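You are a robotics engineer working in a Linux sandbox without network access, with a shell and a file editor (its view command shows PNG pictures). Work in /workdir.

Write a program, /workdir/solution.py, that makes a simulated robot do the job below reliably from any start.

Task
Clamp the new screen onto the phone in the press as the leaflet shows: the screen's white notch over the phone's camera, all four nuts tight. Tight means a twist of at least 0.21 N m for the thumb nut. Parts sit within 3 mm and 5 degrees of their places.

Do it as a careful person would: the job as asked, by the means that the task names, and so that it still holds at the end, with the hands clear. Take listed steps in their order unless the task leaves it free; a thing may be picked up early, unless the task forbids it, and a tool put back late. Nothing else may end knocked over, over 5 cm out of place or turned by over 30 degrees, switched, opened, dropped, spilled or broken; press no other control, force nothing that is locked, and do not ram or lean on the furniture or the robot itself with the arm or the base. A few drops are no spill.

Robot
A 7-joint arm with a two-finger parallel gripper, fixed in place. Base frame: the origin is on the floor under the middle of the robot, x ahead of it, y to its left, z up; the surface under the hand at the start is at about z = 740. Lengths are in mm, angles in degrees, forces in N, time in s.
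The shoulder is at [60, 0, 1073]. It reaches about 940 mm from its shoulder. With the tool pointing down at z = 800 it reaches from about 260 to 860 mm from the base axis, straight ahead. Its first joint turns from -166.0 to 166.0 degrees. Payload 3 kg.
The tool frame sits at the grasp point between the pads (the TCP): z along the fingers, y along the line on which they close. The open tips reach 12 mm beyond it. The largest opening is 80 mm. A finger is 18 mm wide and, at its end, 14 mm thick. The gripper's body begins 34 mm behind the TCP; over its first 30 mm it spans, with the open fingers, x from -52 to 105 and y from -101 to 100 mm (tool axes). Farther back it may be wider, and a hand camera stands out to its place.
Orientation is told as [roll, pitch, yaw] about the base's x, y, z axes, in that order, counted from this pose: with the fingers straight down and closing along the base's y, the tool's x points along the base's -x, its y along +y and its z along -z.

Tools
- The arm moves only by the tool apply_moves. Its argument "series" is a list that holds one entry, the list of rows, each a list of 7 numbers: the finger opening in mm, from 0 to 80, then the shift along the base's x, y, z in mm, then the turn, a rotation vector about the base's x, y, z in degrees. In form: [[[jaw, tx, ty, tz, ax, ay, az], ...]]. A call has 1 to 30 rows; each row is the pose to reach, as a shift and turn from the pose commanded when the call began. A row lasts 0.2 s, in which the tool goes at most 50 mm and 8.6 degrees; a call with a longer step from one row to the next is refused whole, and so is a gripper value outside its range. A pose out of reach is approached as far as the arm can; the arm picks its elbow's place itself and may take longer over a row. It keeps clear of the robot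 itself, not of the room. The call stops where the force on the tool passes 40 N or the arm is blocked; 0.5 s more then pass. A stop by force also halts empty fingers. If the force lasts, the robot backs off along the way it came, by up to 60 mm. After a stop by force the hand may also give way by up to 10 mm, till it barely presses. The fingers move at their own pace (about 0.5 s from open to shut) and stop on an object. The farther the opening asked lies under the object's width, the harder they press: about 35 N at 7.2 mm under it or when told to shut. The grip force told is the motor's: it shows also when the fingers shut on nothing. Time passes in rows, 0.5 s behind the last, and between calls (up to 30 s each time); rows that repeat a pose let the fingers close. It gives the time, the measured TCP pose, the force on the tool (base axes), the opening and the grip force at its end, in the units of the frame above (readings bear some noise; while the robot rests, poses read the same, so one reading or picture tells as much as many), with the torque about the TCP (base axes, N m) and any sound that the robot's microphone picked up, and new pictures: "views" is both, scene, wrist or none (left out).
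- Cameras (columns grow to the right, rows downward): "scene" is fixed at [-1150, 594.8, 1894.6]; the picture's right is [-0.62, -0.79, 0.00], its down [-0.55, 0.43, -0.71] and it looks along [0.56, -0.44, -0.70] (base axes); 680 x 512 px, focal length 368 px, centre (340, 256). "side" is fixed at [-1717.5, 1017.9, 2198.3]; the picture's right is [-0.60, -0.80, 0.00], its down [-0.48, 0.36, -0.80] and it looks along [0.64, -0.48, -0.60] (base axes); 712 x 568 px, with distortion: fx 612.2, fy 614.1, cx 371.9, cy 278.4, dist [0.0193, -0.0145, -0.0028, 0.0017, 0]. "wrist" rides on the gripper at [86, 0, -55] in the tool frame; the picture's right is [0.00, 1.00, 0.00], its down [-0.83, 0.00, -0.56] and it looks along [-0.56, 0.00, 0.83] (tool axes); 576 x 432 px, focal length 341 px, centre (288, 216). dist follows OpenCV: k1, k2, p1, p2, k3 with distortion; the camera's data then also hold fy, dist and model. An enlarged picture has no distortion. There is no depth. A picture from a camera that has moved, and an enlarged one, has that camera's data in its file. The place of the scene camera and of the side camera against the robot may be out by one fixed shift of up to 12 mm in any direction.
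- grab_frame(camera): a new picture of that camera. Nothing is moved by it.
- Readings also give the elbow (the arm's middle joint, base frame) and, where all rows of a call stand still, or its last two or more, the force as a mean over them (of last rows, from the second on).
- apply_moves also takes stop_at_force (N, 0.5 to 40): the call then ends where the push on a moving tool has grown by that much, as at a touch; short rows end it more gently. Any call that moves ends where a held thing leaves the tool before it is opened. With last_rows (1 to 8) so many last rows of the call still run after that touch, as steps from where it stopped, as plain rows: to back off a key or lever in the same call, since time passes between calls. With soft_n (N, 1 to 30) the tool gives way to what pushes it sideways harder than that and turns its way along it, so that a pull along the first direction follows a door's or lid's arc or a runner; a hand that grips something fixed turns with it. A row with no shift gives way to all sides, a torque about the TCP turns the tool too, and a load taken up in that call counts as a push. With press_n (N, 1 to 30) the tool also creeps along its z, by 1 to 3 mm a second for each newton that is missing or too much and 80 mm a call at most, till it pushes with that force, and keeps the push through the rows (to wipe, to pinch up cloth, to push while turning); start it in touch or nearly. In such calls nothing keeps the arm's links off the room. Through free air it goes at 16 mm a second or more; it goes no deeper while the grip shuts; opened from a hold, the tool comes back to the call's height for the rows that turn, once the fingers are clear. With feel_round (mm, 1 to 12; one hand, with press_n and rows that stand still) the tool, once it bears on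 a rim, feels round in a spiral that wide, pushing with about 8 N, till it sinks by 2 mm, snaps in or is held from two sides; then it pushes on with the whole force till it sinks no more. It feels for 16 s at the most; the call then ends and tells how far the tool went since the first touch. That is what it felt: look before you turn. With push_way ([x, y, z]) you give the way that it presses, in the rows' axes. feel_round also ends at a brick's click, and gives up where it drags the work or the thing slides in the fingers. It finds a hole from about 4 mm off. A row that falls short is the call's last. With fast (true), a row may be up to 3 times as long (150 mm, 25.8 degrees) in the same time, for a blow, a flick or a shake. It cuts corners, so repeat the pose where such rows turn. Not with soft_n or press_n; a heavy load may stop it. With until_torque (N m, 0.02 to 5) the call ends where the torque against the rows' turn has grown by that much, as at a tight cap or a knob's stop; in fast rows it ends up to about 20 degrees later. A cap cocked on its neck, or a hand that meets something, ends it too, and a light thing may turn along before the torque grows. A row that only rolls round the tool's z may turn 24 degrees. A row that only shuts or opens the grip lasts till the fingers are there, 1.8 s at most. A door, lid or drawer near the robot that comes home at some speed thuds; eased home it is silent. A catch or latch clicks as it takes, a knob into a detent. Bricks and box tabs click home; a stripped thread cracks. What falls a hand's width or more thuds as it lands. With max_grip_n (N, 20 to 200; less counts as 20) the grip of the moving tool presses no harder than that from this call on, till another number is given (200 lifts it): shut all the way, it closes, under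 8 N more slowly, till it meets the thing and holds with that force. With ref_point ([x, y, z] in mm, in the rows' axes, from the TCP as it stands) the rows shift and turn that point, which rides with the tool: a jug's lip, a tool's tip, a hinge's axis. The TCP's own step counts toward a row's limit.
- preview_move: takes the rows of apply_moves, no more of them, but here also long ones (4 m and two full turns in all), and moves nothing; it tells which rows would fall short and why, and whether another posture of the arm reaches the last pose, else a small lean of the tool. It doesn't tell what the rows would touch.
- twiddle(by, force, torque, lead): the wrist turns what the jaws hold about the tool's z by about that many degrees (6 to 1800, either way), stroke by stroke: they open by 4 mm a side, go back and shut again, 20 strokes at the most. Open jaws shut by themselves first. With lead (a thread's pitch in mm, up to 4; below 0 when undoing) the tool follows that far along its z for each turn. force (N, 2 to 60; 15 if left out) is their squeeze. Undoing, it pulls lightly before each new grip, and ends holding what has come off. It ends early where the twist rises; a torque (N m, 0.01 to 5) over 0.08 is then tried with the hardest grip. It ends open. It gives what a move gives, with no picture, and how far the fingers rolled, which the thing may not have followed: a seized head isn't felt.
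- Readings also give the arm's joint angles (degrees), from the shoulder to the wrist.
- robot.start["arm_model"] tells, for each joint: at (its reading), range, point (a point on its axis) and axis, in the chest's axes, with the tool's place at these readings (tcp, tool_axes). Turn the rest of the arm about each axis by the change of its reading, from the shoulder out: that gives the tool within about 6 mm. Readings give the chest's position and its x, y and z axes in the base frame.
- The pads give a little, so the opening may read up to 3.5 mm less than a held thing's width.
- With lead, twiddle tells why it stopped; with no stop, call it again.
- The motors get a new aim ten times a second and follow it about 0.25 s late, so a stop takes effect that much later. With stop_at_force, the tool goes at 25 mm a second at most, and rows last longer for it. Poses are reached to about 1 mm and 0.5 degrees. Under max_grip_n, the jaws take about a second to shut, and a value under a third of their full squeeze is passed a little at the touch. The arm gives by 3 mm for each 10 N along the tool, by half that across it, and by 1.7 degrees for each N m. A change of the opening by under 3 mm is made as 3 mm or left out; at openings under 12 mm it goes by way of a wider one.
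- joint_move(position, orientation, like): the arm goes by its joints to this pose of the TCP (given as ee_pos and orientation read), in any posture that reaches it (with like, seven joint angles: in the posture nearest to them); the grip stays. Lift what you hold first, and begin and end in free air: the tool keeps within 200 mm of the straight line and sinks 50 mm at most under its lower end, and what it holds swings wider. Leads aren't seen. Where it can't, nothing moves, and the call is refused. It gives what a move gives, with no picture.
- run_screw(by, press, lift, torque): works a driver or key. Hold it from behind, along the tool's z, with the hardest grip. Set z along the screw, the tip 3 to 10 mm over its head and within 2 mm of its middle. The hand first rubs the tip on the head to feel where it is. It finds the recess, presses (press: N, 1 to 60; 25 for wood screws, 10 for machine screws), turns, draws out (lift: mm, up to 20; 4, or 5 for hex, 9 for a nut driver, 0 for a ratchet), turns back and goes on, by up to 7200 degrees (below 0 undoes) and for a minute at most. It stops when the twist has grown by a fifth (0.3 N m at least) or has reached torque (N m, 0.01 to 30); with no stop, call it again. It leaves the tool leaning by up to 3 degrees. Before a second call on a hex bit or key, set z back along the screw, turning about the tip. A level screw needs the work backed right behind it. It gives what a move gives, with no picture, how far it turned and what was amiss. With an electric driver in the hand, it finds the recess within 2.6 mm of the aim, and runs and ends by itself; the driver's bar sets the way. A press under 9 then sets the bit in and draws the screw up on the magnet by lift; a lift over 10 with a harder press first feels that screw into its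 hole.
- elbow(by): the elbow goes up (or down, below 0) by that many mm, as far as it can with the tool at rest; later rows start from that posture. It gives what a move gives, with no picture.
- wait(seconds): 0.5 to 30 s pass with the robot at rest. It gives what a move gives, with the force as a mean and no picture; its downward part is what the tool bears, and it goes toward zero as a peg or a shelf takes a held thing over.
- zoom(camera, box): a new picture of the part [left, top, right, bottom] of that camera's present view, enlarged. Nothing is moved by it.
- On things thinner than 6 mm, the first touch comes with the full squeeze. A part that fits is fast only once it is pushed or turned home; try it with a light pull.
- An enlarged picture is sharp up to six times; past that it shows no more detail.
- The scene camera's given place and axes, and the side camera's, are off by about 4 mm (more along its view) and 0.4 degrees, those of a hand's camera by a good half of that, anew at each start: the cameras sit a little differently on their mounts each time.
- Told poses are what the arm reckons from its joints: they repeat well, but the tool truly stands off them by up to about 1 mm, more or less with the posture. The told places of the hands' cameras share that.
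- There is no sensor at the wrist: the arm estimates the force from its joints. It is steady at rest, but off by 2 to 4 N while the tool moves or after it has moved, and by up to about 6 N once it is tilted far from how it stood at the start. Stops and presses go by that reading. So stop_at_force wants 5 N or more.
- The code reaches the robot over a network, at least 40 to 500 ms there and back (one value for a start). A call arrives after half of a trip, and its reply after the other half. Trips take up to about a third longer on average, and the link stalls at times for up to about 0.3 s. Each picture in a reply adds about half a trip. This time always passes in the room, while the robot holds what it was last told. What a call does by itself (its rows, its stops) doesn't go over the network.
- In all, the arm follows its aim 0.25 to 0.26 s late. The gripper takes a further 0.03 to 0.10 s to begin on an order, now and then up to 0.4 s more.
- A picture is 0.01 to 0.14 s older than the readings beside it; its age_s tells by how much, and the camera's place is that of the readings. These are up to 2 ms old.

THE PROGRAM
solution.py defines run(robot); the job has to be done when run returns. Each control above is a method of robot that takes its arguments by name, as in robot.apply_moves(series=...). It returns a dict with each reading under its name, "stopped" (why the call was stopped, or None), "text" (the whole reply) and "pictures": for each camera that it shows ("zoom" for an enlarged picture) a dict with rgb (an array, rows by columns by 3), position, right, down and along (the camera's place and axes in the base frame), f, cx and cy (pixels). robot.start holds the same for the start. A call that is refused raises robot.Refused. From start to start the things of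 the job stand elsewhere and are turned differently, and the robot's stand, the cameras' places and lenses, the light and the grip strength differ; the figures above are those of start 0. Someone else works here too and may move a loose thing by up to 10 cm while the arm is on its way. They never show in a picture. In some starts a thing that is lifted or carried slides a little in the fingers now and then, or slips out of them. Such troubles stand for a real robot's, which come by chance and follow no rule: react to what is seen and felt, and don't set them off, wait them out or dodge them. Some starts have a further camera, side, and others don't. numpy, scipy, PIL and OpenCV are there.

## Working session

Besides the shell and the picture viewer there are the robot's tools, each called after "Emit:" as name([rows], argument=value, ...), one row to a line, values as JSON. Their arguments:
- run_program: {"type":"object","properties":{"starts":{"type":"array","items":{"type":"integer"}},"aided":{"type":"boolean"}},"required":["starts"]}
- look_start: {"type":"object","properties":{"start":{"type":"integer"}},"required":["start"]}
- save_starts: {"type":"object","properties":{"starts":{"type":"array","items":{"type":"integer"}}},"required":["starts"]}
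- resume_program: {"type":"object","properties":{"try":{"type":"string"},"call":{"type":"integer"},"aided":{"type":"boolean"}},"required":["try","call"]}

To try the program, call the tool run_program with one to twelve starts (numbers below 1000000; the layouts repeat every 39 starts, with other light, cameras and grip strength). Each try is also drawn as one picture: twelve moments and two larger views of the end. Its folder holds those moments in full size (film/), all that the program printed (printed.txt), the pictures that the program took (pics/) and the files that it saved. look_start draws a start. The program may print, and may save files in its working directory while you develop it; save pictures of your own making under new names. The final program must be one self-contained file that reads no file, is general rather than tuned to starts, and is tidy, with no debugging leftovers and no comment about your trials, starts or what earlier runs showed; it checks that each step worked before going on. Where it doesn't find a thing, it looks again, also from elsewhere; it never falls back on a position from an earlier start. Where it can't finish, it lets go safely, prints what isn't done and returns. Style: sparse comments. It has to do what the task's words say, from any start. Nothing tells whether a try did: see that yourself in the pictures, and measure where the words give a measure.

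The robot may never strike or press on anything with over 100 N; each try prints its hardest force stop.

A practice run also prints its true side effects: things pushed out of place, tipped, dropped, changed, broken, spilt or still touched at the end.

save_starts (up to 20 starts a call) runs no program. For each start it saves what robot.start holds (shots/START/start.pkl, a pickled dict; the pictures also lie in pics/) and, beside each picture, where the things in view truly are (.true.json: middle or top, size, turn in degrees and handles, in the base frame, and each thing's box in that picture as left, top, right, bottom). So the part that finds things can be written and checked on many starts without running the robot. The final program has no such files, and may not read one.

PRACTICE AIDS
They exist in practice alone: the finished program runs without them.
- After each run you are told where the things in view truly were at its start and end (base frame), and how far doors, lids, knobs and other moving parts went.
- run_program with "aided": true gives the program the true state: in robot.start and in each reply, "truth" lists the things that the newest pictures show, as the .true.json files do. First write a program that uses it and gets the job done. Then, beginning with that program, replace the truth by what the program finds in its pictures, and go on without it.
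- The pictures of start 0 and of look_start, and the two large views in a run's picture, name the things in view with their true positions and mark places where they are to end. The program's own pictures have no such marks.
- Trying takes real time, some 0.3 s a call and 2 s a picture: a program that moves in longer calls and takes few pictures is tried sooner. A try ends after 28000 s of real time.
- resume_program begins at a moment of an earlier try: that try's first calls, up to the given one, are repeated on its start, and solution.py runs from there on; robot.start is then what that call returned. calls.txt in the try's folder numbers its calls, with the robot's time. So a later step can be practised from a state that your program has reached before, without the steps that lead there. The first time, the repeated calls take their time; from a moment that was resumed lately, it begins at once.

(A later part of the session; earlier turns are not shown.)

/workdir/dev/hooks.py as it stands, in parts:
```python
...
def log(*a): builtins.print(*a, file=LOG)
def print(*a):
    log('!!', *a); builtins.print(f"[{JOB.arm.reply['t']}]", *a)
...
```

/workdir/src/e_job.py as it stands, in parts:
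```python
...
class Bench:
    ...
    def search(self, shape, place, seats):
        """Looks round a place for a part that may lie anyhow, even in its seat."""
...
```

Emit:
run_program(starts=[0,1,2,5,9,13,15,16,19,22,23,24], aided=true)

```text
start 0: the program ran to its end; ended at 260 s after 121 calls; force stops 0; side effects: none; picture: runs/018_start0/film.png
truly, at the start (base frame, mm): press base middle [291.0, 439.0, 773.0], turned -151.0 degrees; corner guide middle [30.0, 546.0, 756.0], turned 138.0 degrees; corner guide middle [59.0, 614.0, 756.0], turned -9.0 degrees; corner guide middle [115.0, 663.0, 756.0], turned 156.0 degrees; corner guide middle [-16.0, 508.0, 753.0], turned 1.0 degrees; screenless phone middle [238.0, 689.0, 750.0], turned -50.0 degrees; new screen middle [166.0, 583.0, 755.0], turned -45.0 degrees; rubber press pad middle [626.0, 260.0, 751.0], turned -156.0 degrees; clamp bridge middle [396.0, 337.0, 762.0], turned 130.0 degrees; clamp bridge middle [514.0, 21.0, 759.0], turned -96.0 degrees; thumb nut middle [540.0, 123.0, 753.0], turned 91.0 degrees; thumb nut middle [407.0, 189.0, 753.0], turned 40.0 degrees; thumb nut middle [670.0, 187.0, 753.0], turned 55.0 degrees; thumb nut middle [470.0, 288.0, 753.0], turned -86.0 degrees; grey work mat middle [318.0, 431.0, 747.0], turned -45.0 degrees
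truly, at the end (base frame, mm): press base middle [291.0, 439.0, 773.0], turned -151.0 degrees; corner guide middle [224.0, 435.0, 768.0], turned 120.0 degrees; corner guide middle [358.0, 444.0, 768.0], turned -62.0 degrees; corner guide middle [330.0, 494.0, 768.0], turned 30.0 degrees; corner guide middle [252.0, 385.0, 768.0], turned -151.0 degrees; screenless phone middle [291.0, 439.0, 762.0], turned -151.0 degrees; new screen middle [166.0, 583.0, 755.0], turned -45.0 degrees; rubber press pad middle [626.0, 260.0, 751.0], turned -156.0 degrees; clamp bridge middle [396.0, 337.0, 762.0], turned 130.0 degrees; clamp bridge middle [514.0, 21.0, 759.0], turned -96.0 degrees; thumb nut middle [540.0, 123.0, 753.0], turned 91.0 degrees; thumb nut middle [407.0, 189.0, 753.0], turned 40.0 degrees; thumb nut middle [670.0, 187.0, 753.0], turned 55.0 degrees; thumb nut middle [470.0, 288.0, 753.0], turned -86.0 degrees; grey work mat middle [318.0, 431.0, 747.0], turned -45.0 degrees; screen press leaflet middle [469.0, 728.0, 873.0], turned -50.0 degrees
[58.7] Trying again: the corner guide is not where it was.
[259.2] STUCK there is no way to take the screen

start 1: the program ran to its end; ended at 374 s after 160 calls; force stops 0; side effects: sp screen is still touched; picture: runs/018_start1/film.png
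truly, at the start (base frame, mm): press base middle [390.0, 535.0, 773.0], turned -98.0 degrees; corner guide middle [133.0, 589.0, 756.0], turned -152.0 degrees; corner guide middle [91.0, 726.0, 756.0], turned -156.0 degrees; corner guide middle [206.0, 799.0, 756.0], turned 68.0 degrees; corner guide middle [67.0, 778.0, 756.0], turned -127.0 degrees; screenless phone middle [311.0, 728.0, 750.0], turned -41.0 degrees; new screen middle [237.0, 654.0, 755.0], turned -45.0 degrees; rubber press pad middle [615.0, 424.0, 751.0], turned -48.0 degrees; clamp bridge middle [264.0, 456.0, 762.0], turned 48.0 degrees; clamp bridge middle [625.0, 245.0, 762.0], turned 42.0 degrees; thumb nut middle [502.0, 192.0, 753.0], turned 157.0 degrees; thumb nut middle [559.0, 223.0, 753.0], turned -169.0 degrees; thumb nut middle [728.0, 279.0, 753.0], turned 59.0 degrees; thumb nut middle [563.0, 139.0, 753.0], turned 125.0 degrees; grey work mat middle [389.0, 502.0, 747.0], turned -45.0 degrees
truly, at the end (base frame, mm): press base middle [390.0, 535.0, 773.0], turned -98.0 degrees; corner guide middle [353.0, 479.0, 768.0], turned 173.0 degrees; corner guide middle [410.0, 470.0, 768.0], turned -98.0 degrees; corner guide middle [370.0, 599.0, 768.0], turned 81.0 degrees; corner guide middle [428.0, 590.0, 768.0], turned -5.0 degrees; screenless phone middle [390.0, 534.0, 762.0], turned -99.0 degrees; new screen middle [399.0, 571.0, 791.0], turned -83.0 degrees; rubber press pad middle [615.0, 424.0, 751.0], turned -48.0 degrees; clamp bridge middle [264.0, 456.0, 762.0], turned 48.0 degrees; clamp bridge middle [625.0, 245.0, 762.0], turned 42.0 degrees; thumb nut middle [502.0, 192.0, 753.0], turned 157.0 degrees; thumb nut middle [559.0, 223.0, 753.0], turned -169.0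 degrees; thumb nut middle [728.0, 279.0, 753.0], turned 59.0 degrees; thumb nut middle [563.0, 139.0, 753.0], turned 125.0 degrees; grey work mat middle [389.0, 502.0, 747.0], turned -45.0 degrees; screen press leaflet middle [645.0, 704.0, 873.0], turned -35.0 degrees
[64.1] Trying again: the corner guide is not where it was.
[333.2] Trying again: the screen slipped out of the fingers.
[373.9] STUCK there is no free spot for the screen

start 2: the program ran to its end; ended at 841 s after 282 calls; force stops 0; side effects: none; picture: runs/018_start2/film.png
truly, at the start (base frame, mm): press base middle [416.0, 499.0, 773.0], turned 169.0 degrees; corner guide middle [242.0, 679.0, 756.0], turned 128.0 degrees; corner guide middle [-4.0, 737.0, 756.0], turned 24.0 degrees; corner guide middle [133.0, 532.0, 756.0], turned 142.0 degrees; corner guide middle [46.0, 757.0, 756.0], turned 148.0 degrees; screenless phone middle [186.0, 790.0, 750.0], turned 57.0 degrees; new screen middle [166.0, 654.0, 755.0], turned -45.0 degrees; rubber press pad middle [631.0, 242.0, 751.0], turned -139.0 degrees; clamp bridge middle [234.0, 378.0, 762.0], turned 39.0 degrees; clamp bridge middle [395.0, 250.0, 762.0], turned -153.0 degrees; thumb nut middle [515.0, 404.0, 753.0], turned 36.0 degrees; thumb nut middle [547.0, 354.0, 753.0], turned -20.0 degrees; thumb nut middle [518.0, 103.0, 753.0], turned -169.0 degrees; thumb nut middle [618.0, 339.0, 753.0], turned 100.0 degrees; grey work mat middle [318.0, 502.0, 747.0], turned -45.0 degrees
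truly, at the end (base frame, mm): press base middle [415.0, 500.0, 773.0], turned 170.0 degrees; corner guide middle [480.0, 517.0, 768.0], turned -6.0 degrees; corner guide middle [350.0, 482.0, 768.0], turned 170.0 degrees; corner guide middle [361.0, 539.0, 768.0], turned 82.0 degrees; corner guide middle [470.0, 461.0, 768.0], turned -99.0 degrees; screenless phone middle [415.0, 499.0, 762.0], turned -10.0 degrees; new screen middle [416.0, 500.0, 768.0], turned -11.0 degrees; rubber press pad middle [416.0, 500.0, 774.0], turned 169.0 degrees; clamp bridge middle [389.0, 505.0, 774.0], turned -10.0 degrees; clamp bridge middle [441.0, 495.0, 774.0], turned 170.0 degrees; thumb nut middle [397.0, 546.0, 797.0], turned 0.0 degrees; thumb nut middle [547.0, 354.0, 753.0], turned -20.0 degrees; thumb nut middle [518.0, 103.0, 753.0], turned -169.0 degrees; thumb nut middle [618.0, 339.0, 753.0], turned 100.0 degrees; grey work mat middle [318.0, 502.0, 747.0], turned -45.0 degrees; screen press leaflet middle [563.0, 723.0, 873.0], turned -44.0 degrees
[104.2] Trying again: the corner guide is not where it was.
[233.5] Trying again: the phone was not seen where it had been.
[287.6] Trying again: the phone slipped out of the fingers.

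start 5: the program ran to its end; ended at 682 s after 258 calls; force stops 0; side effects: none; picture: runs/018_start5/film.png
truly, at the start (base frame, mm): press base middle [420.0, 526.0, 773.0], turned -144.0 degrees; corner guide middle [273.0, 484.0, 756.0], turned 22.0 degrees; corner guide middle [253.0, 534.0, 756.0], turned 81.0 degrees; corner guide middle [311.0, 430.0, 756.0], turned 51.0 degrees; corner guide middle [196.0, 521.0, 756.0], turned 5.0 degrees; screenless phone middle [262.0, 779.0, 750.0], turned -141.0 degrees; new screen middle [237.0, 654.0, 755.0], turned -45.0 degrees; rubber press pad middle [592.0, 429.0, 751.0], turned 128.0 degrees; clamp bridge middle [449.0, 347.0, 762.0], turned -108.0 degrees; clamp bridge middle [578.0, 279.0, 762.0], turned -99.0 degrees; thumb nut middle [661.0, 319.0, 753.0], turned -172.0 degrees; thumb nut middle [710.0, 372.0, 753.0], turned -109.0 degrees; thumb nut middle [566.0, 152.0, 753.0], turned 51.0 degrees; thumb nut middle [713.0, 263.0, 753.0], turned -109.0 degrees; grey work mat middle [389.0, 502.0, 747.0], turned -45.0 degrees; screen press leaflet middle [661.0, 697.0, 873.0], turned -42.0 degrees
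truly, at the end (base frame, mm): press base middle [419.0, 527.0, 773.0], turned -144.0 degrees; corner guide middle [485.0, 541.0, 768.0], turned -55.0 degrees; corner guide middle [451.0, 587.0, 768.0], turned 37.0 degrees; corner guide middle [354.0, 514.0, 768.0], turned 126.0 degrees; corner guide middle [388.0, 468.0, 768.0], turned -144.0 degrees; screenless phone middle [420.0, 528.0, 762.0], turned -143.0 degrees; new screen middle [419.0, 528.0, 768.0], turned -143.0 degrees; rubber press pad middle [420.0, 528.0, 774.0], turned 37.0 degrees; clamp bridge middle [398.0, 512.0, 774.0], turned 37.0 degrees; clamp bridge middle [441.0, 543.0, 774.0], turned 36.0 degrees; thumb nut middle [415.0, 577.0, 797.0], turned -156.0 degrees; thumb nut middle [710.0, 372.0, 753.0], turned -109.0 degrees; thumb nut middle [566.0, 152.0, 753.0], turned 51.0 degrees; thumb nut middle [713.0, 263.0, 753.0], turned -109.0 degrees; grey work mat middle [389.0, 502.0, 747.0], turned -45.0 degrees; screen press leaflet middle [661.0, 697.0, 873.0], turned -42.0 degrees
[57.0] Trying again: the corner guide is not where it was.

start 9: the program ran to its end; ended at 752 s after 274 calls; force stops 0; side effects: none; picture: runs/018_start9/film.png
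truly, at the start (base frame, mm): press base middle [320.0, 585.0, 773.0], turned 15.0 degrees; corner guide middle [-100.0, 775.0, 753.0], turned -133.0 degrees; corner guide middle [-40.0, 811.0, 756.0], turned -178.0 degrees; corner guide middle [80.0, 501.0, 756.0], turned -5.0 degrees; corner guide middle [28.0, 746.0, 756.0], turned -21.0 degrees; screenless phone middle [190.0, 829.0, 750.0], turned -34.0 degrees; new screen middle [131.0, 689.0, 755.0], turned -45.0 degrees; rubber press pad middle [543.0, 467.0, 751.0], turned 121.0 degrees; clamp bridge middle [158.0, 462.0, 762.0], turned -9.0 degrees; clamp bridge middle [514.0, 327.0, 762.0], turned 22.0 degrees; thumb nut middle [368.0, 262.0, 753.0], turned 19.0 degrees; thumb nut middle [417.0, 397.0, 753.0], turned -27.0 degrees; thumb nut middle [562.0, 223.0, 753.0], turned -71.0 degrees; thumb nut middle [633.0, 312.0, 753.0], turned -4.0 degrees; grey work mat middle [283.0, 537.0, 747.0], turned -45.0 degrees
truly, at the end (base frame, mm): press base middle [321.0, 583.0, 773.0], turned 14.0 degrees; corner guide middle [373.0, 625.0, 768.0], turned 14.0 degrees; corner guide middle [256.0, 596.0, 768.0], turned 104.0 degrees; corner guide middle [387.0, 570.0, 768.0], turned -76.0 degrees; corner guide middle [270.0, 540.0, 768.0], turned -166.0 degrees; screenless phone middle [321.0, 583.0, 762.0], turned -166.0 degrees; new screen middle [321.0, 584.0, 768.0], turned -165.0 degrees; rubber press pad middle [322.0, 583.0, 774.0], turned 14.0 degrees; clamp bridge middle [297.0, 576.0, 774.0], turned 14.0 degrees; clamp bridge middle [347.0, 588.0, 774.0], turned 14.0 degrees; thumb nut middle [357.0, 548.0, 797.0], turned 16.0 degrees; thumb nut middle [417.0, 397.0, 753.0], turned -27.0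 degrees; thumb nut middle [562.0, 223.0, 753.0], turned -71.0 degrees; thumb nut middle [633.0, 312.0, 753.0], turned -4.0 degrees; grey work mat middle [283.0, 537.0, 747.0], turned -45.0 degrees; screen press leaflet middle [499.0, 786.0, 873.0], turned -39.0 degrees

start 13: the program ran to its end; ended at 722 s after 268 calls; force stops 0; side effects: none; picture: runs/018_start13/film.png
truly, at the start (base frame, mm): press base middle [311.0, 566.0, 773.0], turned -28.0 degrees; corner guide middle [127.0, 497.0, 756.0], turned 179.0 degrees; corner guide middle [-148.0, 637.0, 753.0], turned 0.0 degrees; corner guide middle [76.0, 420.0, 755.0], turned 57.0 degrees; corner guide middle [44.0, 599.0, 756.0], turned -88.0 degrees; screenless phone middle [101.0, 804.0, 750.0], turned 116.0 degrees; new screen middle [60.0, 689.0, 755.0], turned -45.0 degrees; rubber press pad middle [549.0, 380.0, 751.0], turned 97.0 degrees; clamp bridge middle [192.0, 371.0, 762.0], turned -160.0 degrees; clamp bridge middle [512.0, 279.0, 762.0], turned -154.0 degrees; thumb nut middle [335.0, 214.0, 753.0], turned 145.0 degrees; thumb nut middle [470.0, 458.0, 753.0], turned -167.0 degrees; thumb nut middle [373.0, 160.0, 753.0], turned 136.0 degrees; thumb nut middle [388.0, 247.0, 753.0], turned 36.0 degrees; grey work mat middle [212.0, 537.0, 747.0], turned -45.0 degrees
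truly, at the end (base frame, mm): press base middle [309.0, 562.0, 773.0], turned -27.0 degrees; corner guide middle [350.0, 510.0, 768.0], turned -117.0 degrees; corner guide middle [268.0, 616.0, 768.0], turned 63.0 degrees; corner guide middle [242.0, 564.0, 768.0], turned 155.0 degrees; corner guide middle [376.0, 561.0, 768.0], turned -27.0 degrees; screenless phone middle [309.0, 563.0, 762.0], turned -27.0 degrees; new screen middle [310.0, 564.0, 768.0], turned -27.0 degrees; rubber press pad middle [309.0, 564.0, 774.0], turned 153.0 degrees; clamp bridge middle [332.0, 552.0, 774.0], turned 153.0 degrees; clamp bridge middle [286.0, 574.0, 774.0], turned 154.0 degrees; thumb nut middle [335.0, 214.0, 753.0], turned 145.0 degrees; thumb nut middle [267.0, 537.0, 797.0], turned -176.0 degrees; thumb nut middle [373.0, 160.0, 753.0], turned 136.0 degrees; thumb nut middle [388.0, 247.0, 753.0], turned 36.0 degrees; grey work mat middle [212.0, 537.0, 747.0], turned -45.0 degrees; screen press leaflet middle [452.0, 747.0, 873.0], turned -43.0 degrees
[210.6] Trying again: the phone slipped out of the fingers.
[261.7] Trying again: the phone slipped out of the fingers.

start 15: the program ran to its end; ended at 841 s after 322 calls; force stops 0; side effects: none; picture: runs/018_start15/film.png
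truly, at the start (base frame, mm): press base middle [600.0, 79.0, 773.0], turned 79.0 degrees; corner guide middle [480.0, 102.0, 756.0], turned -180.0 degrees; corner guide middle [485.0, 232.0, 756.0], turned -27.0 degrees; corner guide middle [451.0, 525.0, 755.0], turned 154.0 degrees; corner guide middle [651.0, 511.0, 756.0], turned -25.0 degrees; screenless phone middle [753.0, 279.0, 750.0], turned -74.0 degrees; new screen middle [630.0, 345.0, 755.0], turned -90.0 degrees; rubber press pad middle [735.0, -85.0, 751.0], turned -93.0 degrees; clamp bridge middle [600.0, -45.0, 762.0], turned -86.0 degrees; clamp bridge middle [713.0, -256.0, 762.0], turned 42.0 degrees; thumb nut middle [548.0, -99.0, 753.0], turned 101.0 degrees; thumb nut middle [500.0, -265.0, 753.0], turned -5.0 degrees; thumb nut middle [617.0, -135.0, 753.0], turned -162.0 degrees; thumb nut middle [477.0, -195.0, 753.0], turned -45.0 degrees; grey work mat middle [630.0, 130.0, 747.0], turned -90.0 degrees
truly, at the end (base frame, mm): press base middle [601.0, 78.0, 773.0], turned 79.0 degrees; corner guide middle [618.0, 13.0, 768.0], turned -100.0 degrees; corner guide middle [640.0, 132.0, 768.0], turned -11.0 degrees; corner guide middle [584.0, 143.0, 768.0], turned 79.0 degrees; corner guide middle [562.0, 24.0, 768.0], turned 170.0 degrees; screenless phone middle [601.0, 78.0, 762.0], turned -101.0 degrees; new screen middle [601.0, 78.0, 768.0], turned -101.0 degrees; rubber press pad middle [601.0, 78.0, 774.0], turned -100.0 degrees; clamp bridge middle [596.0, 52.0, 774.0], turned -100.0 degrees; clamp bridge middle [606.0, 103.0, 774.0], turned 80.0 degrees; thumb nut middle [637.0, 45.0, 797.0], turned 95.0 degrees; thumb nut middle [500.0, -265.0, 753.0], turned -5.0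 degrees; thumb nut middle [617.0, -135.0, 753.0], turned -162.0 degrees; thumb nut middle [477.0, -195.0, 753.0], turned -45.0 degrees; grey work mat middle [630.0, 130.0, 747.0], turned -90.0 degrees; screen press leaflet middle [930.0, 40.0, 873.0], turned -93.0 degrees
[139.5] Trying again: the corner guide slipped out of the fingers.
[183.3] Trying again: the corner guide was not seen where it had been.
[224.7] Trying again: the corner guide was not seen where it had been.
[266.3] Trying again: the corner guide was not seen where it had been.

start 16: the program ran to its end; ended at 835 s after 305 calls; force stops 0; side effects: none; picture: runs/018_start16/film.png
truly, at the start (base frame, mm): press base middle [358.0, 580.0, 773.0], turned -133.0 degrees; corner guide middle [131.0, 616.0, 756.0], turned 133.0 degrees; corner guide middle [61.0, 645.0, 756.0], turned 142.0 degrees; corner guide middle [4.0, 813.0, 753.0], turned -30.0 degrees; corner guide middle [-52.0, 724.0, 756.0], turned -107.0 degrees; screenless phone middle [218.0, 844.0, 750.0], turned 40.0 degrees; new screen middle [202.0, 689.0, 755.0], turned -45.0 degrees; rubber press pad middle [624.0, 431.0, 751.0], turned 148.0 degrees; clamp bridge middle [399.0, 260.0, 762.0], turned 32.0 degrees; clamp bridge middle [463.0, 350.0, 762.0], turned -143.0 degrees; thumb nut middle [518.0, 199.0, 753.0], turned -92.0 degrees; thumb nut middle [678.0, 293.0, 753.0], turned -20.0 degrees; thumb nut middle [607.0, 238.0, 753.0], turned 133.0 degrees; thumb nut middle [500.0, 264.0, 753.0], turned 6.0 degrees
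truly, at the end (base frame, mm): press base middle [359.0, 579.0, 773.0], turned -134.0 degrees; corner guide middle [381.0, 642.0, 768.0], turned 47.0 degrees; corner guide middle [297.0, 555.0, 768.0], turned 135.0 degrees; corner guide middle [338.0, 515.0, 768.0], turned -135.0 degrees; corner guide middle [422.0, 603.0, 768.0], turned -44.0 degrees; screenless phone middle [360.0, 579.0, 762.0], turned -134.0 degrees; new screen middle [360.0, 579.0, 768.0], turned -134.0 degrees; rubber press pad middle [360.0, 579.0, 774.0], turned -133.0 degrees; clamp bridge middle [378.0, 598.0, 774.0], turned 46.0 degrees; clamp bridge middle [341.0, 559.0, 774.0], turned -133.0 degrees; thumb nut middle [518.0, 199.0, 753.0], turned -92.0 degrees; thumb nut middle [678.0, 293.0, 753.0], turned -20.0 degrees; thumb nut middle [607.0, 238.0, 753.0], turned 133.0 degrees; thumb nut middle [408.0, 568.0, 797.0], turned -6.0 degrees; grey work mat middle [354.0, 537.0, 747.0], turned -45.0 degrees; screen press leaflet middle [624.0, 721.0, 873.0], turned -41.0 degrees

start 19: the program ran to its end; ended at 663 s after 250 calls; force stops 0; side effects: none; picture: runs/018_start19/film.png
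truly, at the start (base frame, mm): press base middle [479.0, 270.0, 773.0], turned 105.0 degrees; corner guide middle [299.0, 424.0, 754.0], turned 16.0 degrees; corner guide middle [520.0, 545.0, 756.0], turned 48.0 degrees; corner guide middle [408.0, 546.0, 756.0], turned 105.0 degrees; corner guide middle [307.0, 644.0, 756.0], turned 75.0 degrees; screenless phone middle [585.0, 445.0, 750.0], turned -86.0 degrees; new screen middle [480.0, 445.0, 755.0], turned -90.0 degrees; rubber press pad middle [623.0, -46.0, 751.0], turned 13.0 degrees; clamp bridge middle [388.0, 45.0, 762.0], turned 76.0 degrees; clamp bridge middle [466.0, -8.0, 762.0], turned -92.0 degrees; thumb nut middle [496.0, -138.0, 753.0], turned -109.0 degrees; thumb nut middle [417.0, -117.0, 753.0], turned 138.0 degrees; thumb nut middle [598.0, -141.0, 753.0], turned -161.0 degrees; thumb nut middle [331.0, -150.0, 753.0], turned 39.0 degrees
truly, at the end (base frame, mm): press base middle [479.0, 268.0, 773.0], turned 104.0 degrees; corner guide middle [437.0, 320.0, 768.0], turned 104.0 degrees; corner guide middle [493.0, 333.0, 768.0], turned 14.0 degrees; corner guide middle [466.0, 202.0, 768.0], turned -166.0 degrees; corner guide middle [522.0, 216.0, 768.0], turned -76.0 degrees; screenless phone middle [480.0, 268.0, 762.0], turned -76.0 degrees; new screen middle [480.0, 268.0, 768.0], turned -76.0 degrees; rubber press pad middle [480.0, 268.0, 774.0], turned 104.0 degrees; clamp bridge middle [486.0, 242.0, 774.0], turned 104.0 degrees; clamp bridge middle [473.0, 293.0, 774.0], turned -76.0 degrees; thumb nut middle [496.0, -138.0, 753.0], turned -109.0 degrees; thumb nut middle [526.0, 252.0, 797.0], turned 158.0 degrees; thumb nut middle [598.0, -141.0, 753.0], turned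 -161.0 degrees; thumb nut middle [331.0, -150.0, 753.0], turned 39.0 degrees; grey work mat middle [480.0, 230.0, 747.0], turned -90.0 degrees; screen press leaflet middle [803.0, 181.0, 873.0], turned -90.0 degrees

start 22: the program ran to its end; ended at 686 s after 249 calls; force stops 1, the hardest at 40 N; side effects: none; picture: runs/018_start22/film.png
truly, at the start (base frame, mm): press base middle [257.0, 583.0, 773.0], turned 72.0 degrees; corner guide middle [44.0, 796.0, 756.0], turned 33.0 degrees; corner guide middle [159.0, 481.0, 756.0], turned -141.0 degrees; corner guide middle [65.0, 510.0, 756.0], turned 6.0 degrees; corner guide middle [15.0, 764.0, 756.0], turned 121.0 degrees; screenless phone middle [124.0, 810.0, 750.0], turned -47.0 degrees; new screen middle [131.0, 689.0, 755.0], turned -45.0 degrees; rubber press pad middle [520.0, 448.0, 751.0], turned 64.0 degrees; clamp bridge middle [311.0, 308.0, 762.0], turned 96.0 degrees; clamp bridge middle [435.0, 343.0, 762.0], turned -48.0 degrees; thumb nut middle [454.0, 298.0, 753.0], turned -152.0 degrees; thumb nut middle [538.0, 194.0, 753.0], turned -33.0 degrees; thumb nut middle [563.0, 341.0, 753.0], turned -5.0 degrees; thumb nut middle [459.0, 179.0, 753.0], turned -93.0 degrees; grey work mat middle [283.0, 537.0, 747.0], turned -45.0 degrees
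truly, at the end (base frame, mm): press base middle [255.0, 581.0, 773.0], turned 73.0 degrees; corner guide middle [246.0, 648.0, 768.0], turned 74.0 degrees; corner guide middle [211.0, 531.0, 768.0], turned 163.0 degrees; corner guide middle [300.0, 631.0, 768.0], turned -18.0 degrees; corner guide middle [265.0, 515.0, 768.0], turned -107.0 degrees; screenless phone middle [256.0, 582.0, 762.0], turned -107.0 degrees; new screen middle [256.0, 581.0, 768.0], turned -107.0 degrees; rubber press pad middle [255.0, 582.0, 774.0], turned 73.0 degrees; clamp bridge middle [263.0, 606.0, 774.0], turned -107.0 degrees; clamp bridge middle [248.0, 557.0, 774.0], turned 73.0 degrees; thumb nut middle [223.0, 618.0, 797.0], turned -127.0 degrees; thumb nut middle [538.0, 194.0, 753.0], turned -33.0 degrees; thumb nut middle [563.0, 341.0, 753.0], turned -5.0 degrees; thumb nut middle [459.0, 179.0, 753.0], turned -93.0 degrees; grey work mat middle [283.0, 537.0, 747.0], turned -45.0 degrees; screen press leaflet middle [562.0, 677.0, 873.0], turned -46.0 degrees

start 23: the program ran to its end; ended at 777 s after 290 calls; force stops 0; side effects: none; picture: runs/018_start23/film.png
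truly, at the start (base frame, mm): press base middle [393.0, 621.0, 773.0], turned 42.0 degrees; corner guide middle [474.0, 413.0, 756.0], turned -68.0 degrees; corner guide middle [21.0, 617.0, 755.0], turned -167.0 degrees; corner guide middle [154.0, 742.0, 756.0], turned -31.0 degrees; corner guide middle [55.0, 759.0, 756.0], turned 46.0 degrees; screenless phone middle [267.0, 787.0, 750.0], turned 113.0 degrees; new screen middle [237.0, 654.0, 755.0], turned -45.0 degrees; rubber press pad middle [623.0, 390.0, 751.0], turned -30.0 degrees; clamp bridge middle [491.0, 357.0, 762.0], turned -41.0 degrees; clamp bridge middle [606.0, 143.0, 759.0], turned -140.0 degrees; thumb nut middle [508.0, 289.0, 753.0], turned 52.0 degrees; thumb nut middle [445.0, 274.0, 753.0], turned 50.0 degrees; thumb nut middle [472.0, 233.0, 753.0], turned 16.0 degrees; thumb nut middle [702.0, 325.0, 753.0], turned 164.0 degrees
truly, at the end (base frame, mm): press base middle [392.0, 621.0, 773.0], turned 43.0 degrees; corner guide middle [367.0, 560.0, 768.0], turned -137.0 degrees; corner guide middle [418.0, 684.0, 768.0], turned 41.0 degrees; corner guide middle [456.0, 641.0, 768.0], turned -47.0 degrees; corner guide middle [328.0, 602.0, 768.0], turned 133.0 degrees; screenless phone middle [392.0, 622.0, 762.0], turned 43.0 degrees; new screen middle [393.0, 621.0, 768.0], turned 43.0 degrees; rubber press pad middle [392.0, 622.0, 774.0], turned 43.0 degrees; clamp bridge middle [374.0, 604.0, 774.0], turned 42.0 degrees; clamp bridge middle [412.0, 639.0, 774.0], turned 43.0 degrees; thumb nut middle [383.0, 670.0, 797.0], turned 54.0 degrees; thumb nut middle [445.0, 274.0, 753.0], turned 50.0 degrees; thumb nut middle [472.0, 233.0, 753.0], turned 16.0 degrees;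 thumb nut middle [702.0, 325.0, 753.0], turned 164.0 degrees; grey work mat middle [389.0, 502.0, 747.0], turned -45.0 degrees; screen press leaflet middle [647.0, 682.0, 873.0], turned -49.0 degrees
[132.4] Trying again: the corner guide is not where it was.
[377.2] Trying again: the clamp bridge slipped out of the fingers.
[457.4] Trying again: the thumb nut slipped out of the fingers.

start 24: the program ran to its end; ended at 766 s after 277 calls; force stops 0; side effects: none; picture: runs/018_start24/film.png
truly, at the start (base frame, mm): press base middle [472.0, 602.0, 773.0], turned 66.0 degrees; corner guide middle [433.0, 341.0, 756.0], turned 100.0 degrees; corner guide middle [172.0, 694.0, 756.0], turned -25.0 degrees; corner guide middle [296.0, 418.0, 756.0], turned 42.0 degrees; corner guide middle [128.0, 734.0, 756.0], turned 54.0 degrees; screenless phone middle [331.0, 806.0, 750.0], turned -30.0 degrees; new screen middle [308.0, 654.0, 755.0], turned -45.0 degrees; rubber press pad middle [524.0, 235.0, 751.0], turned 116.0 degrees; clamp bridge middle [540.0, 389.0, 762.0], turned 141.0 degrees; clamp bridge middle [693.0, 407.0, 762.0], turned -113.0 degrees; thumb nut middle [599.0, 159.0, 753.0], turned 85.0 degrees; thumb nut middle [726.0, 301.0, 753.0], turned -116.0 degrees; thumb nut middle [803.0, 345.0, 753.0], turned 2.0 degrees; thumb nut middle [652.0, 126.0, 753.0], turned 75.0 degrees
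truly, at the end (base frame, mm): press base middle [473.0, 600.0, 773.0], turned 65.0 degrees; corner guide middle [421.0, 558.0, 768.0], turned 155.0 degrees; corner guide middle [524.0, 643.0, 768.0], turned -26.0 degrees; corner guide middle [473.0, 533.0, 768.0], turned -115.0 degrees; corner guide middle [472.0, 668.0, 768.0], turned 66.0 degrees; screenless phone middle [472.0, 601.0, 762.0], turned -115.0 degrees; new screen middle [472.0, 601.0, 768.0], turned -115.0 degrees; rubber press pad middle [473.0, 601.0, 774.0], turned 65.0 degrees; clamp bridge middle [484.0, 624.0, 774.0], turned -115.0 degrees; clamp bridge middle [462.0, 577.0, 774.0], turned 65.0 degrees; thumb nut middle [599.0, 159.0, 753.0], turned 85.0 degrees; thumb nut middle [500.0, 559.0, 797.0], turned -106.0 degrees; thumb nut middle [803.0, 345.0, 753.0], turned 2.0 degrees; thumb nut middle [652.0, 126.0, 753.0], turned 75.0 degrees; grey work mat middle [460.0, 502.0, 747.0], turned -45.0 degrees; screen press leaflet middle [689.0, 710.0, 873.0], turned -43.0 degrees
```

```bash
cd /workdir; cat > dev/tq.py <<'E'
import re,glob,sys
for f in sorted(glob.glob(f'runs/{sys.argv[1]}_*/log.txt')):
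    L=open(f).read().split('\n'); out=[]; grip=None; on=False
    for l in L:
        m=re.search(r'gripped:.* w \S+ (\S+)',l)
        if m: grip=m.group(1)
        if l.startswith('torque'): out.append('| T'+l.split()[1])
        m=re.search(r'fingers rolled: (\S+) \| strokes: (\d+)',l)
        if m: out.append(f"r{float(m.group(1)):.0f}/{m.group(2)}"+('R' if 'rose' in l else '')+('!'+l.split('sound')[1][:30] if 'sound' in l else ''))
        m=re.search(r'nut: match.* yaw (\S+)',l)
        if m: out.append('y'+m.group(1))
    print(f.split('/')[1][4:],grip,' '.join(out))
E
python3 dev/tq.py 018; echo; tail -8 runs/018_start0/log.txt | cut -c1-330; echo; grep -A22 "saved state5" runs/018_start1/log.txt | cut -c1-250
```

```text
start0 34.8 
start1 31.7 
start13 33.9 r300/3 y-96 r1170/7 y175 r699/6R y-160 y-160 | T0.25 r19/2R y-163 | T0.3 r20/2R y-164 | T0.4 r45/2 y-169 | T0.5 r45/2 y-175 | T0.7 r45/1 y-176
start15 23.1 r300/3 y170 r1170/7 y80 r685/6R y105 y105 | T0.25 r2/2R y102 | T0.3 r10/2R y99 | T0.4 r45/2 y96 | T0.5 r45/1 y95 | T0.7 r45/1 y95
start16 33.8 r300/3 y78 r1160/7 y-4 r675/7R y12 y12 | T0.25 r14/2R y15 | T0.3 r15/2R y11 | T0.4 r19/2R y5 | T0.5 r45/2 y-2 | T0.7 r45/1 y-6
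start19 34.0 r300/3 y-114 r1170/7 y156 r692/6R y-179 y-179 | T0.25 r1/2R y175 | T0.3 r1/2R y174 | T0.4 r9/2R y170 | T0.5 r10/2R y164 | T0.7 r45/2 y158
start2 41.2 r300/3 y83 r1160/7 y0 r682/6R y22 y22 | T0.25 r8/2R y22 | T0.3 r10/2R y17 | T0.4 r1/2R y14 | T0.5 r19/2R y8 | T0.7 r23/2R y0
start22 21.0 r300/3 y-52 r1160/7 y-123 r701/6R y-120 y-120 | T0.25 r45/2 y-123 | T0.3 r33/2R y-125 | T0.4 r45/1 y-125 | T0.5 r45/1 y-126 | T0.7 r45/1 y-127
start23 42.5 r300/3 y136 r1140/7 y68 r718/6R y76 y76 | T0.25 r2/2R y74 | T0.3 r10/2R y70 | T0.4 r11/2R y64 | T0.5 r19/2R y59 | T0.7 r45/2 y54
start24 23.2 r300/3 y-32 r1150/7 y-99 r691/6R y-95 y-95 | T0.25 r1/2R y-97 | T0.3 r1/2R y-99 | T0.4 r45/2 y-105 | T0.5 r45/1 y-105 | T0.7 r45/1 y-106
start5 43.1 r300/3 y-67 r1150/7 y-130 r723/6R y-130 y-130 | T0.25 r1/2R y-140 | T0.3 r1/2R y-149 | T0.4 r1/2R y-152 | T0.5 r1/2R y-154 | T0.7 r1/2R y-156
start9 39.2 r300/3 y112 r1160/7 y43 r701/6R y41 y41 | T0.25 r9/2R y26 | T0.3 r1/2R y25 | T0.4 r9/2R y23 | T0.5 r10/2R y19 | T0.7 r18/2R y16

242.0   base: match 0.90 at [290.59 439.14 773.92] moved [ 0.05 -0.33 -0.08] [ 0.    0.   -0.04] err [-0.41  0.14  0.92] yaw -151 tilt 0 #36
251.3   seated: off [-0.31 -0.38 -0.27] [0.08 0.   0.09] F [-1.0, -0.5, 6.8] w 55.2 34.3 q7 46.6 
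255.6   check: match 0.99 at [290.36 439.1  763.62] moved [-0.22 -0.04  0.2 ] [0.11 0.16 0.08] err [-0.64  0.1   1.62] yaw -151 tilt 0 #37
saved state5.pkl 255.6
259.2 parts: nut[406, 190, 754]0.91 pad[626, 260, 752]0.91 nut[540, 124, 754]0.90 nut[470, 289, 754]0.89 bridge[396, 337, 763]0.88 bridge[514, 22, 760]0.86/5 nut[669, 188, 755]0.85 screen[166, 584, 751]0.99 screen[166, 583, 755]0.98 screen[167, 584, 748]0.97
259.2 PLAN screen cost inf
!! STUCK there is no way to take the screen
saved end.pkl 259.2

saved state5.pkl 305.3
308.9 parts: bridge[263, 455, 762]0.94 nut[502, 191, 754]0.94 bridge[625, 245, 764]0.92/9 nut[562, 137, 754]0.91 nut[727, 277, 754]0.90 nut[559, 221, 754]0.87 pad[615, 423, 752]0.84 nut[-33, 888, 755]0.96/46 screen[238, 654, 751]0.91/6
308.9 PLAN screen cost 18.1 tips [-25.     0.     1.85] pitch 8 tilt 9 open 64 twist 60 wd 643
314.5   hover: match 0.87 at [236.41 652.83 754.27] moved [-1.25 -1.4   2.97] [ 5.35 -4.78 -1.28] err [-0.59 -1.17 -0.73] yaw -45 tilt 0 #42
314.5 PLAN screen cost 2.2 tips [ 0.   0.  -1.8] pitch 0 tilt 2 open 70 twist 59 wd 591
317.1   hover: match 0.98 at [236.38 653.3  756.1 ] moved [-0.03  0.46  1.83] [-1.96 -0.58  0.38] err [-0.62 -0.7   1.1 ] yaw -45 tilt 0 #43
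323.4   down: off [-0.18  0.2  -0.2 ] [ 0.21 -0.36 -0.51] F [0.4, -1.3, 2.1] w 70.0 0.1 q7 -38.8 
325.4   gripped: off [-0.28  0.4   0.1 ] [-0.14 -0.14 -0.01] F [-0.6, -3.1, 6.5] w 53.0 31.8 q7 -39.5 
331.3 SLIP [377.6 543.7 825.8] w 0.0 stopped in row 13: the held thing left the tool; the commanded pose is now the measured one
!! Trying again: the screen slipped out of the fingers.
347.8 parts: screen[400, 571, 777]0.89/7 screen[400, 571, 777]0.88/8 screen[400, 571, 777]0.89/173
347.8 parts: bridge[263, 455, 762]0.94 nut[502, 191, 754]0.94 bridge[625, 245, 764]0.92/9 nut[562, 137, 754]0.91 nut[727, 277, 754]0.90 nut[559, 221, 754]0.87 pad[615, 423, 752]0.84 nut[-33, 888, 755]0.96/46 screen[400, 571, 777]0.90/7
347.8 PLAN screen cost 20.7 tips [-47.69  -0.    -0.98] pitch 9 tilt 3 open 70 twist 34 wd 623
364.3   hover: match 0.89 at [399.47 571.6  774.29] moved [-0.73  0.82 -2.6 ] [ 2.44 -2.14 -0.16] err [-0.53 -0.4  -1.71] yaw -84 tilt 7 #47
370.3   down: off [-0.11 -0.16  0.69] [ 0.07 -0.07  0.22] F [0.8, -1.3, 1.7] w 70.0 0.1 q7 -19.2 
372.3   gripped: off [-0.41 -0.16  0.59] [-0.04  0.01 -0.28] F [0.4, -1.6, 2.7] w 53.2 31.7 q7 -18.9 
!! STUCK there is no free spot for the screen
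saved end.pkl 373.9
```

```bash
cd /workdir && grep -H "SLIP\|TIGHT\|DRAW\|short\|felt\|park" runs/018_*/log.txt | sed 's/runs.018_//; s/.log.txt//' | cut -c1-170; grep -n -i "40 N\|force" runs/018_start22/log.txt | cut -c1-250 | head
```

```text
start0:171.2   felt: off [-0.35 -0.32 -0.18] [ 0.05  0.25 -0.13] F [-0.3, -0.2, 2.2] w 25.4 34.9 q7 43.6 stopped in row 6: it sank and bears again, or is held from two si
start0:210.6   felt: off [-0.75 -0.34 -0.08] [0.04 0.07 0.01] F [-0.1, -1.7, 1.9] w 25.4 35.1 q7 38.5 stopped in row 6: it sank and bears again, or is held from two sides
start1:181.5   felt: off [-0.25 -0.77 -0.09] [ 0.75 -0.34  0.31] F [1.4, -1.3, 0.7] w 25.5 32.0 q7 -12.6 stopped in row 6: it sank and bears again, or is held from two si
start1:207.3   park: match 1.00 at [113.98 733.28 756.48] moved [0. 0. 0.] [0. 0. 0.]  #29
start1:331.3 SLIP [377.6 543.7 825.8] w 0.0 stopped in row 13: the held thing left the tool; the commanded pose is now the measured one
start13:112.3   felt: off [ 0.04 -0.4   0.44] [-0.08 -0.14 -0.  ] F [-1.1, 0.3, 0.4] w 25.4 33.4 q7 -69.1 stopped in row 6: it sank and bears again, or is held from two s
start13:209.0 SLIP [156.5 739.9 812.6] w 0.0 stopped in row 8: the held thing left the tool; the commanded pose is now the measured one
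start13:259.9 SLIP [311.1 566.5 808.1] w 0.0 stopped in row 8: the held thing left the tool; the commanded pose is now the measured one
start15:137.9 SLIP [585.  148.6 831.9] w 0.0 stopped in row 20: the held thing left the tool; the commanded pose is now the measured one
start15:154.3 DRAW [-64.99 -26.     0.  ] tilt 180 cost 51.8
start15:196.0 DRAW [-64.97 -26.05   0.  ] tilt 180 cost 51.8
start15:237.8 DRAW [-64.99 -26.01   0.  ] tilt 180 cost 51.8
start15:299.8   park: match 1.00 at [568.98 221.13 756.83] moved [0. 0. 0.] [0. 0. 0.]  #38
start16:337.8   park: match 1.00 at [ 74.   645.23 752.05] moved [0. 0. 0.] [0. 0. 0.]  #49
start19:183.9   felt: off [-0.48 -0.89  0.09] [ 0.31 -0.31 -0.35] F [-0.2, -0.4, 1.6] w 25.4 33.8 q7 108.0 stopped in row 6: it sank and bears again, or is held from two 
start2:138.1   felt: off [ 0.08 -0.27  0.09] [ 0.24  0.01 -0.  ] F [0.4, 2.7, 0.5] w 25.4 41.2 q7 56.9 stopped in row 6: it sank and bears again, or is held from two side
start2:285.8 SLIP [330.7 604.  838.5] w 0.0 stopped in row 15: the held thing left the tool; the commanded pose is now the measured one
start2:441.9   felt: off [-0.27 -0.    1.46] [ 0.25 -0.55 -1.9 ] F [-9.2, 0.3, 7.7] w 52.6 39.6 q7 51.2 
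start23:118.4   felt: off [-0.11 -0.21  0.26] [-0.28  0.13  0.42] F [-0.6, -2.4, 0.9] w 25.5 42.7 q7 20.3 stopped in row 6: it sank and bears again, or is held from two s
start23:203.3   felt: off [-0.09 -0.87 -0.15] [-0.24 -0.14 -0.42] F [-0.9, -1.1, 1.8] w 25.3 43.3 q7 26.6 stopped in row 6: it sank and bears again, or is held from two s
start23:375.6 SLIP [608.1 142.3 795. ] w 0.0 stopped in row 4: the held thing left the tool; the commanded pose is now the measured one
start23:455.8 SLIP [445.8 426.1 803.6] w 0.0 stopped in row 9: the held thing left the tool; the commanded pose is now the measured one
start24:204.0 DRAW [-52.54 -46.26   0.  ] tilt 156 cost 5.6
start24:228.1 DRAW [-14.57 -13.7    0.  ] tilt 164 cost 4.2
start24:251.4 DRAW [-7.27 -6.87  0.  ] tilt 172 cost 4.4
start9:182.2   park: match 1.00 at [-34.97 733.31 756.65] moved [0. 0. 0.] [0. 0. 0.]  #27
start9:234.5 DRAW [-10.73 -69.17   0.  ] tilt 156 cost 2.9
102:446.0 ee_pos: [224.7, 620.9, 812.1] | orientation: [0.0, 0.0, -28.5] | torque: [0.06, 0.09, 0.01] | gripper_width: 40.6 | stops so far: 1, the hardest at 40 N | fingers rolled: 300.0 | strokes: 3
107:519.6 ee_pos: [224.7, 620.4, 810.3] | orientation: [-0.5, 0.8, -55.6] | torque: [0.1, -0.03, -0.03] | gripper_width: 41.5 | stops so far: 1, the hardest at 40 N | fingers rolled: 1160.0 | strokes: 7
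111:578.9 ee_pos: [223.7, 619.1, 807.5] | orientation: [0.2, 0.4, 95.3] | torque: [-0.04, -0.06, -0.02] | gripper_width: 40.8 | stops so far: 1, the hardest at 40 N | fingers rolled: 701.0 | strokes: 6 | stopped: the twist at the wrist rose to the to
119:609.5 ee_pos: [222.6, 619.4, 807.6] | orientation: [0.1, -0.2, -179.6] | torque: [0.16, 0.1, -0.06] | gripper_width: 41.8 | stops so far: 1, the hardest at 40 N | fingers rolled: 45.0 | strokes: 2
124:632.1 ee_pos: [222.5, 619.1, 807.1] | orientation: [0.0, -0.1, 167.0] | torque: [0.12, -0.02, -0.09] | gripper_width: 41.5 | stops so far: 1, the hardest at 40 N | fingers rolled: 33.0 | strokes: 2 | stopped: the twist at the wrist rose to the to
129:647.2 ee_pos: [223.4, 617.8, 807.8] | orientation: [0.0, 0.0, 160.3] | torque: [0.05, -0.04, -0.03] | gripper_width: 41.3 | stops so far: 1, the hardest at 40 N | fingers rolled: 45.0 | strokes: 1
134:662.4 ee_pos: [222.7, 617.7, 807.9] | orientation: [-0.1, -0.1, 160.6] | torque: [0.12, 0.0, 0.15] | gripper_width: 41.0 | stops so far: 1, the hardest at 40 N | fingers rolled: 45.0 | strokes: 1
139:677.0 ee_pos: [222.0, 617.7, 807.0] | orientation: [0.0, 0.0, 160.3] | torque: [0.16, -0.03, -0.08] | gripper_width: 41.0 | stops so far: 1, the hardest at 40 N | fingers rolled: 45.0 | strokes: 1
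```

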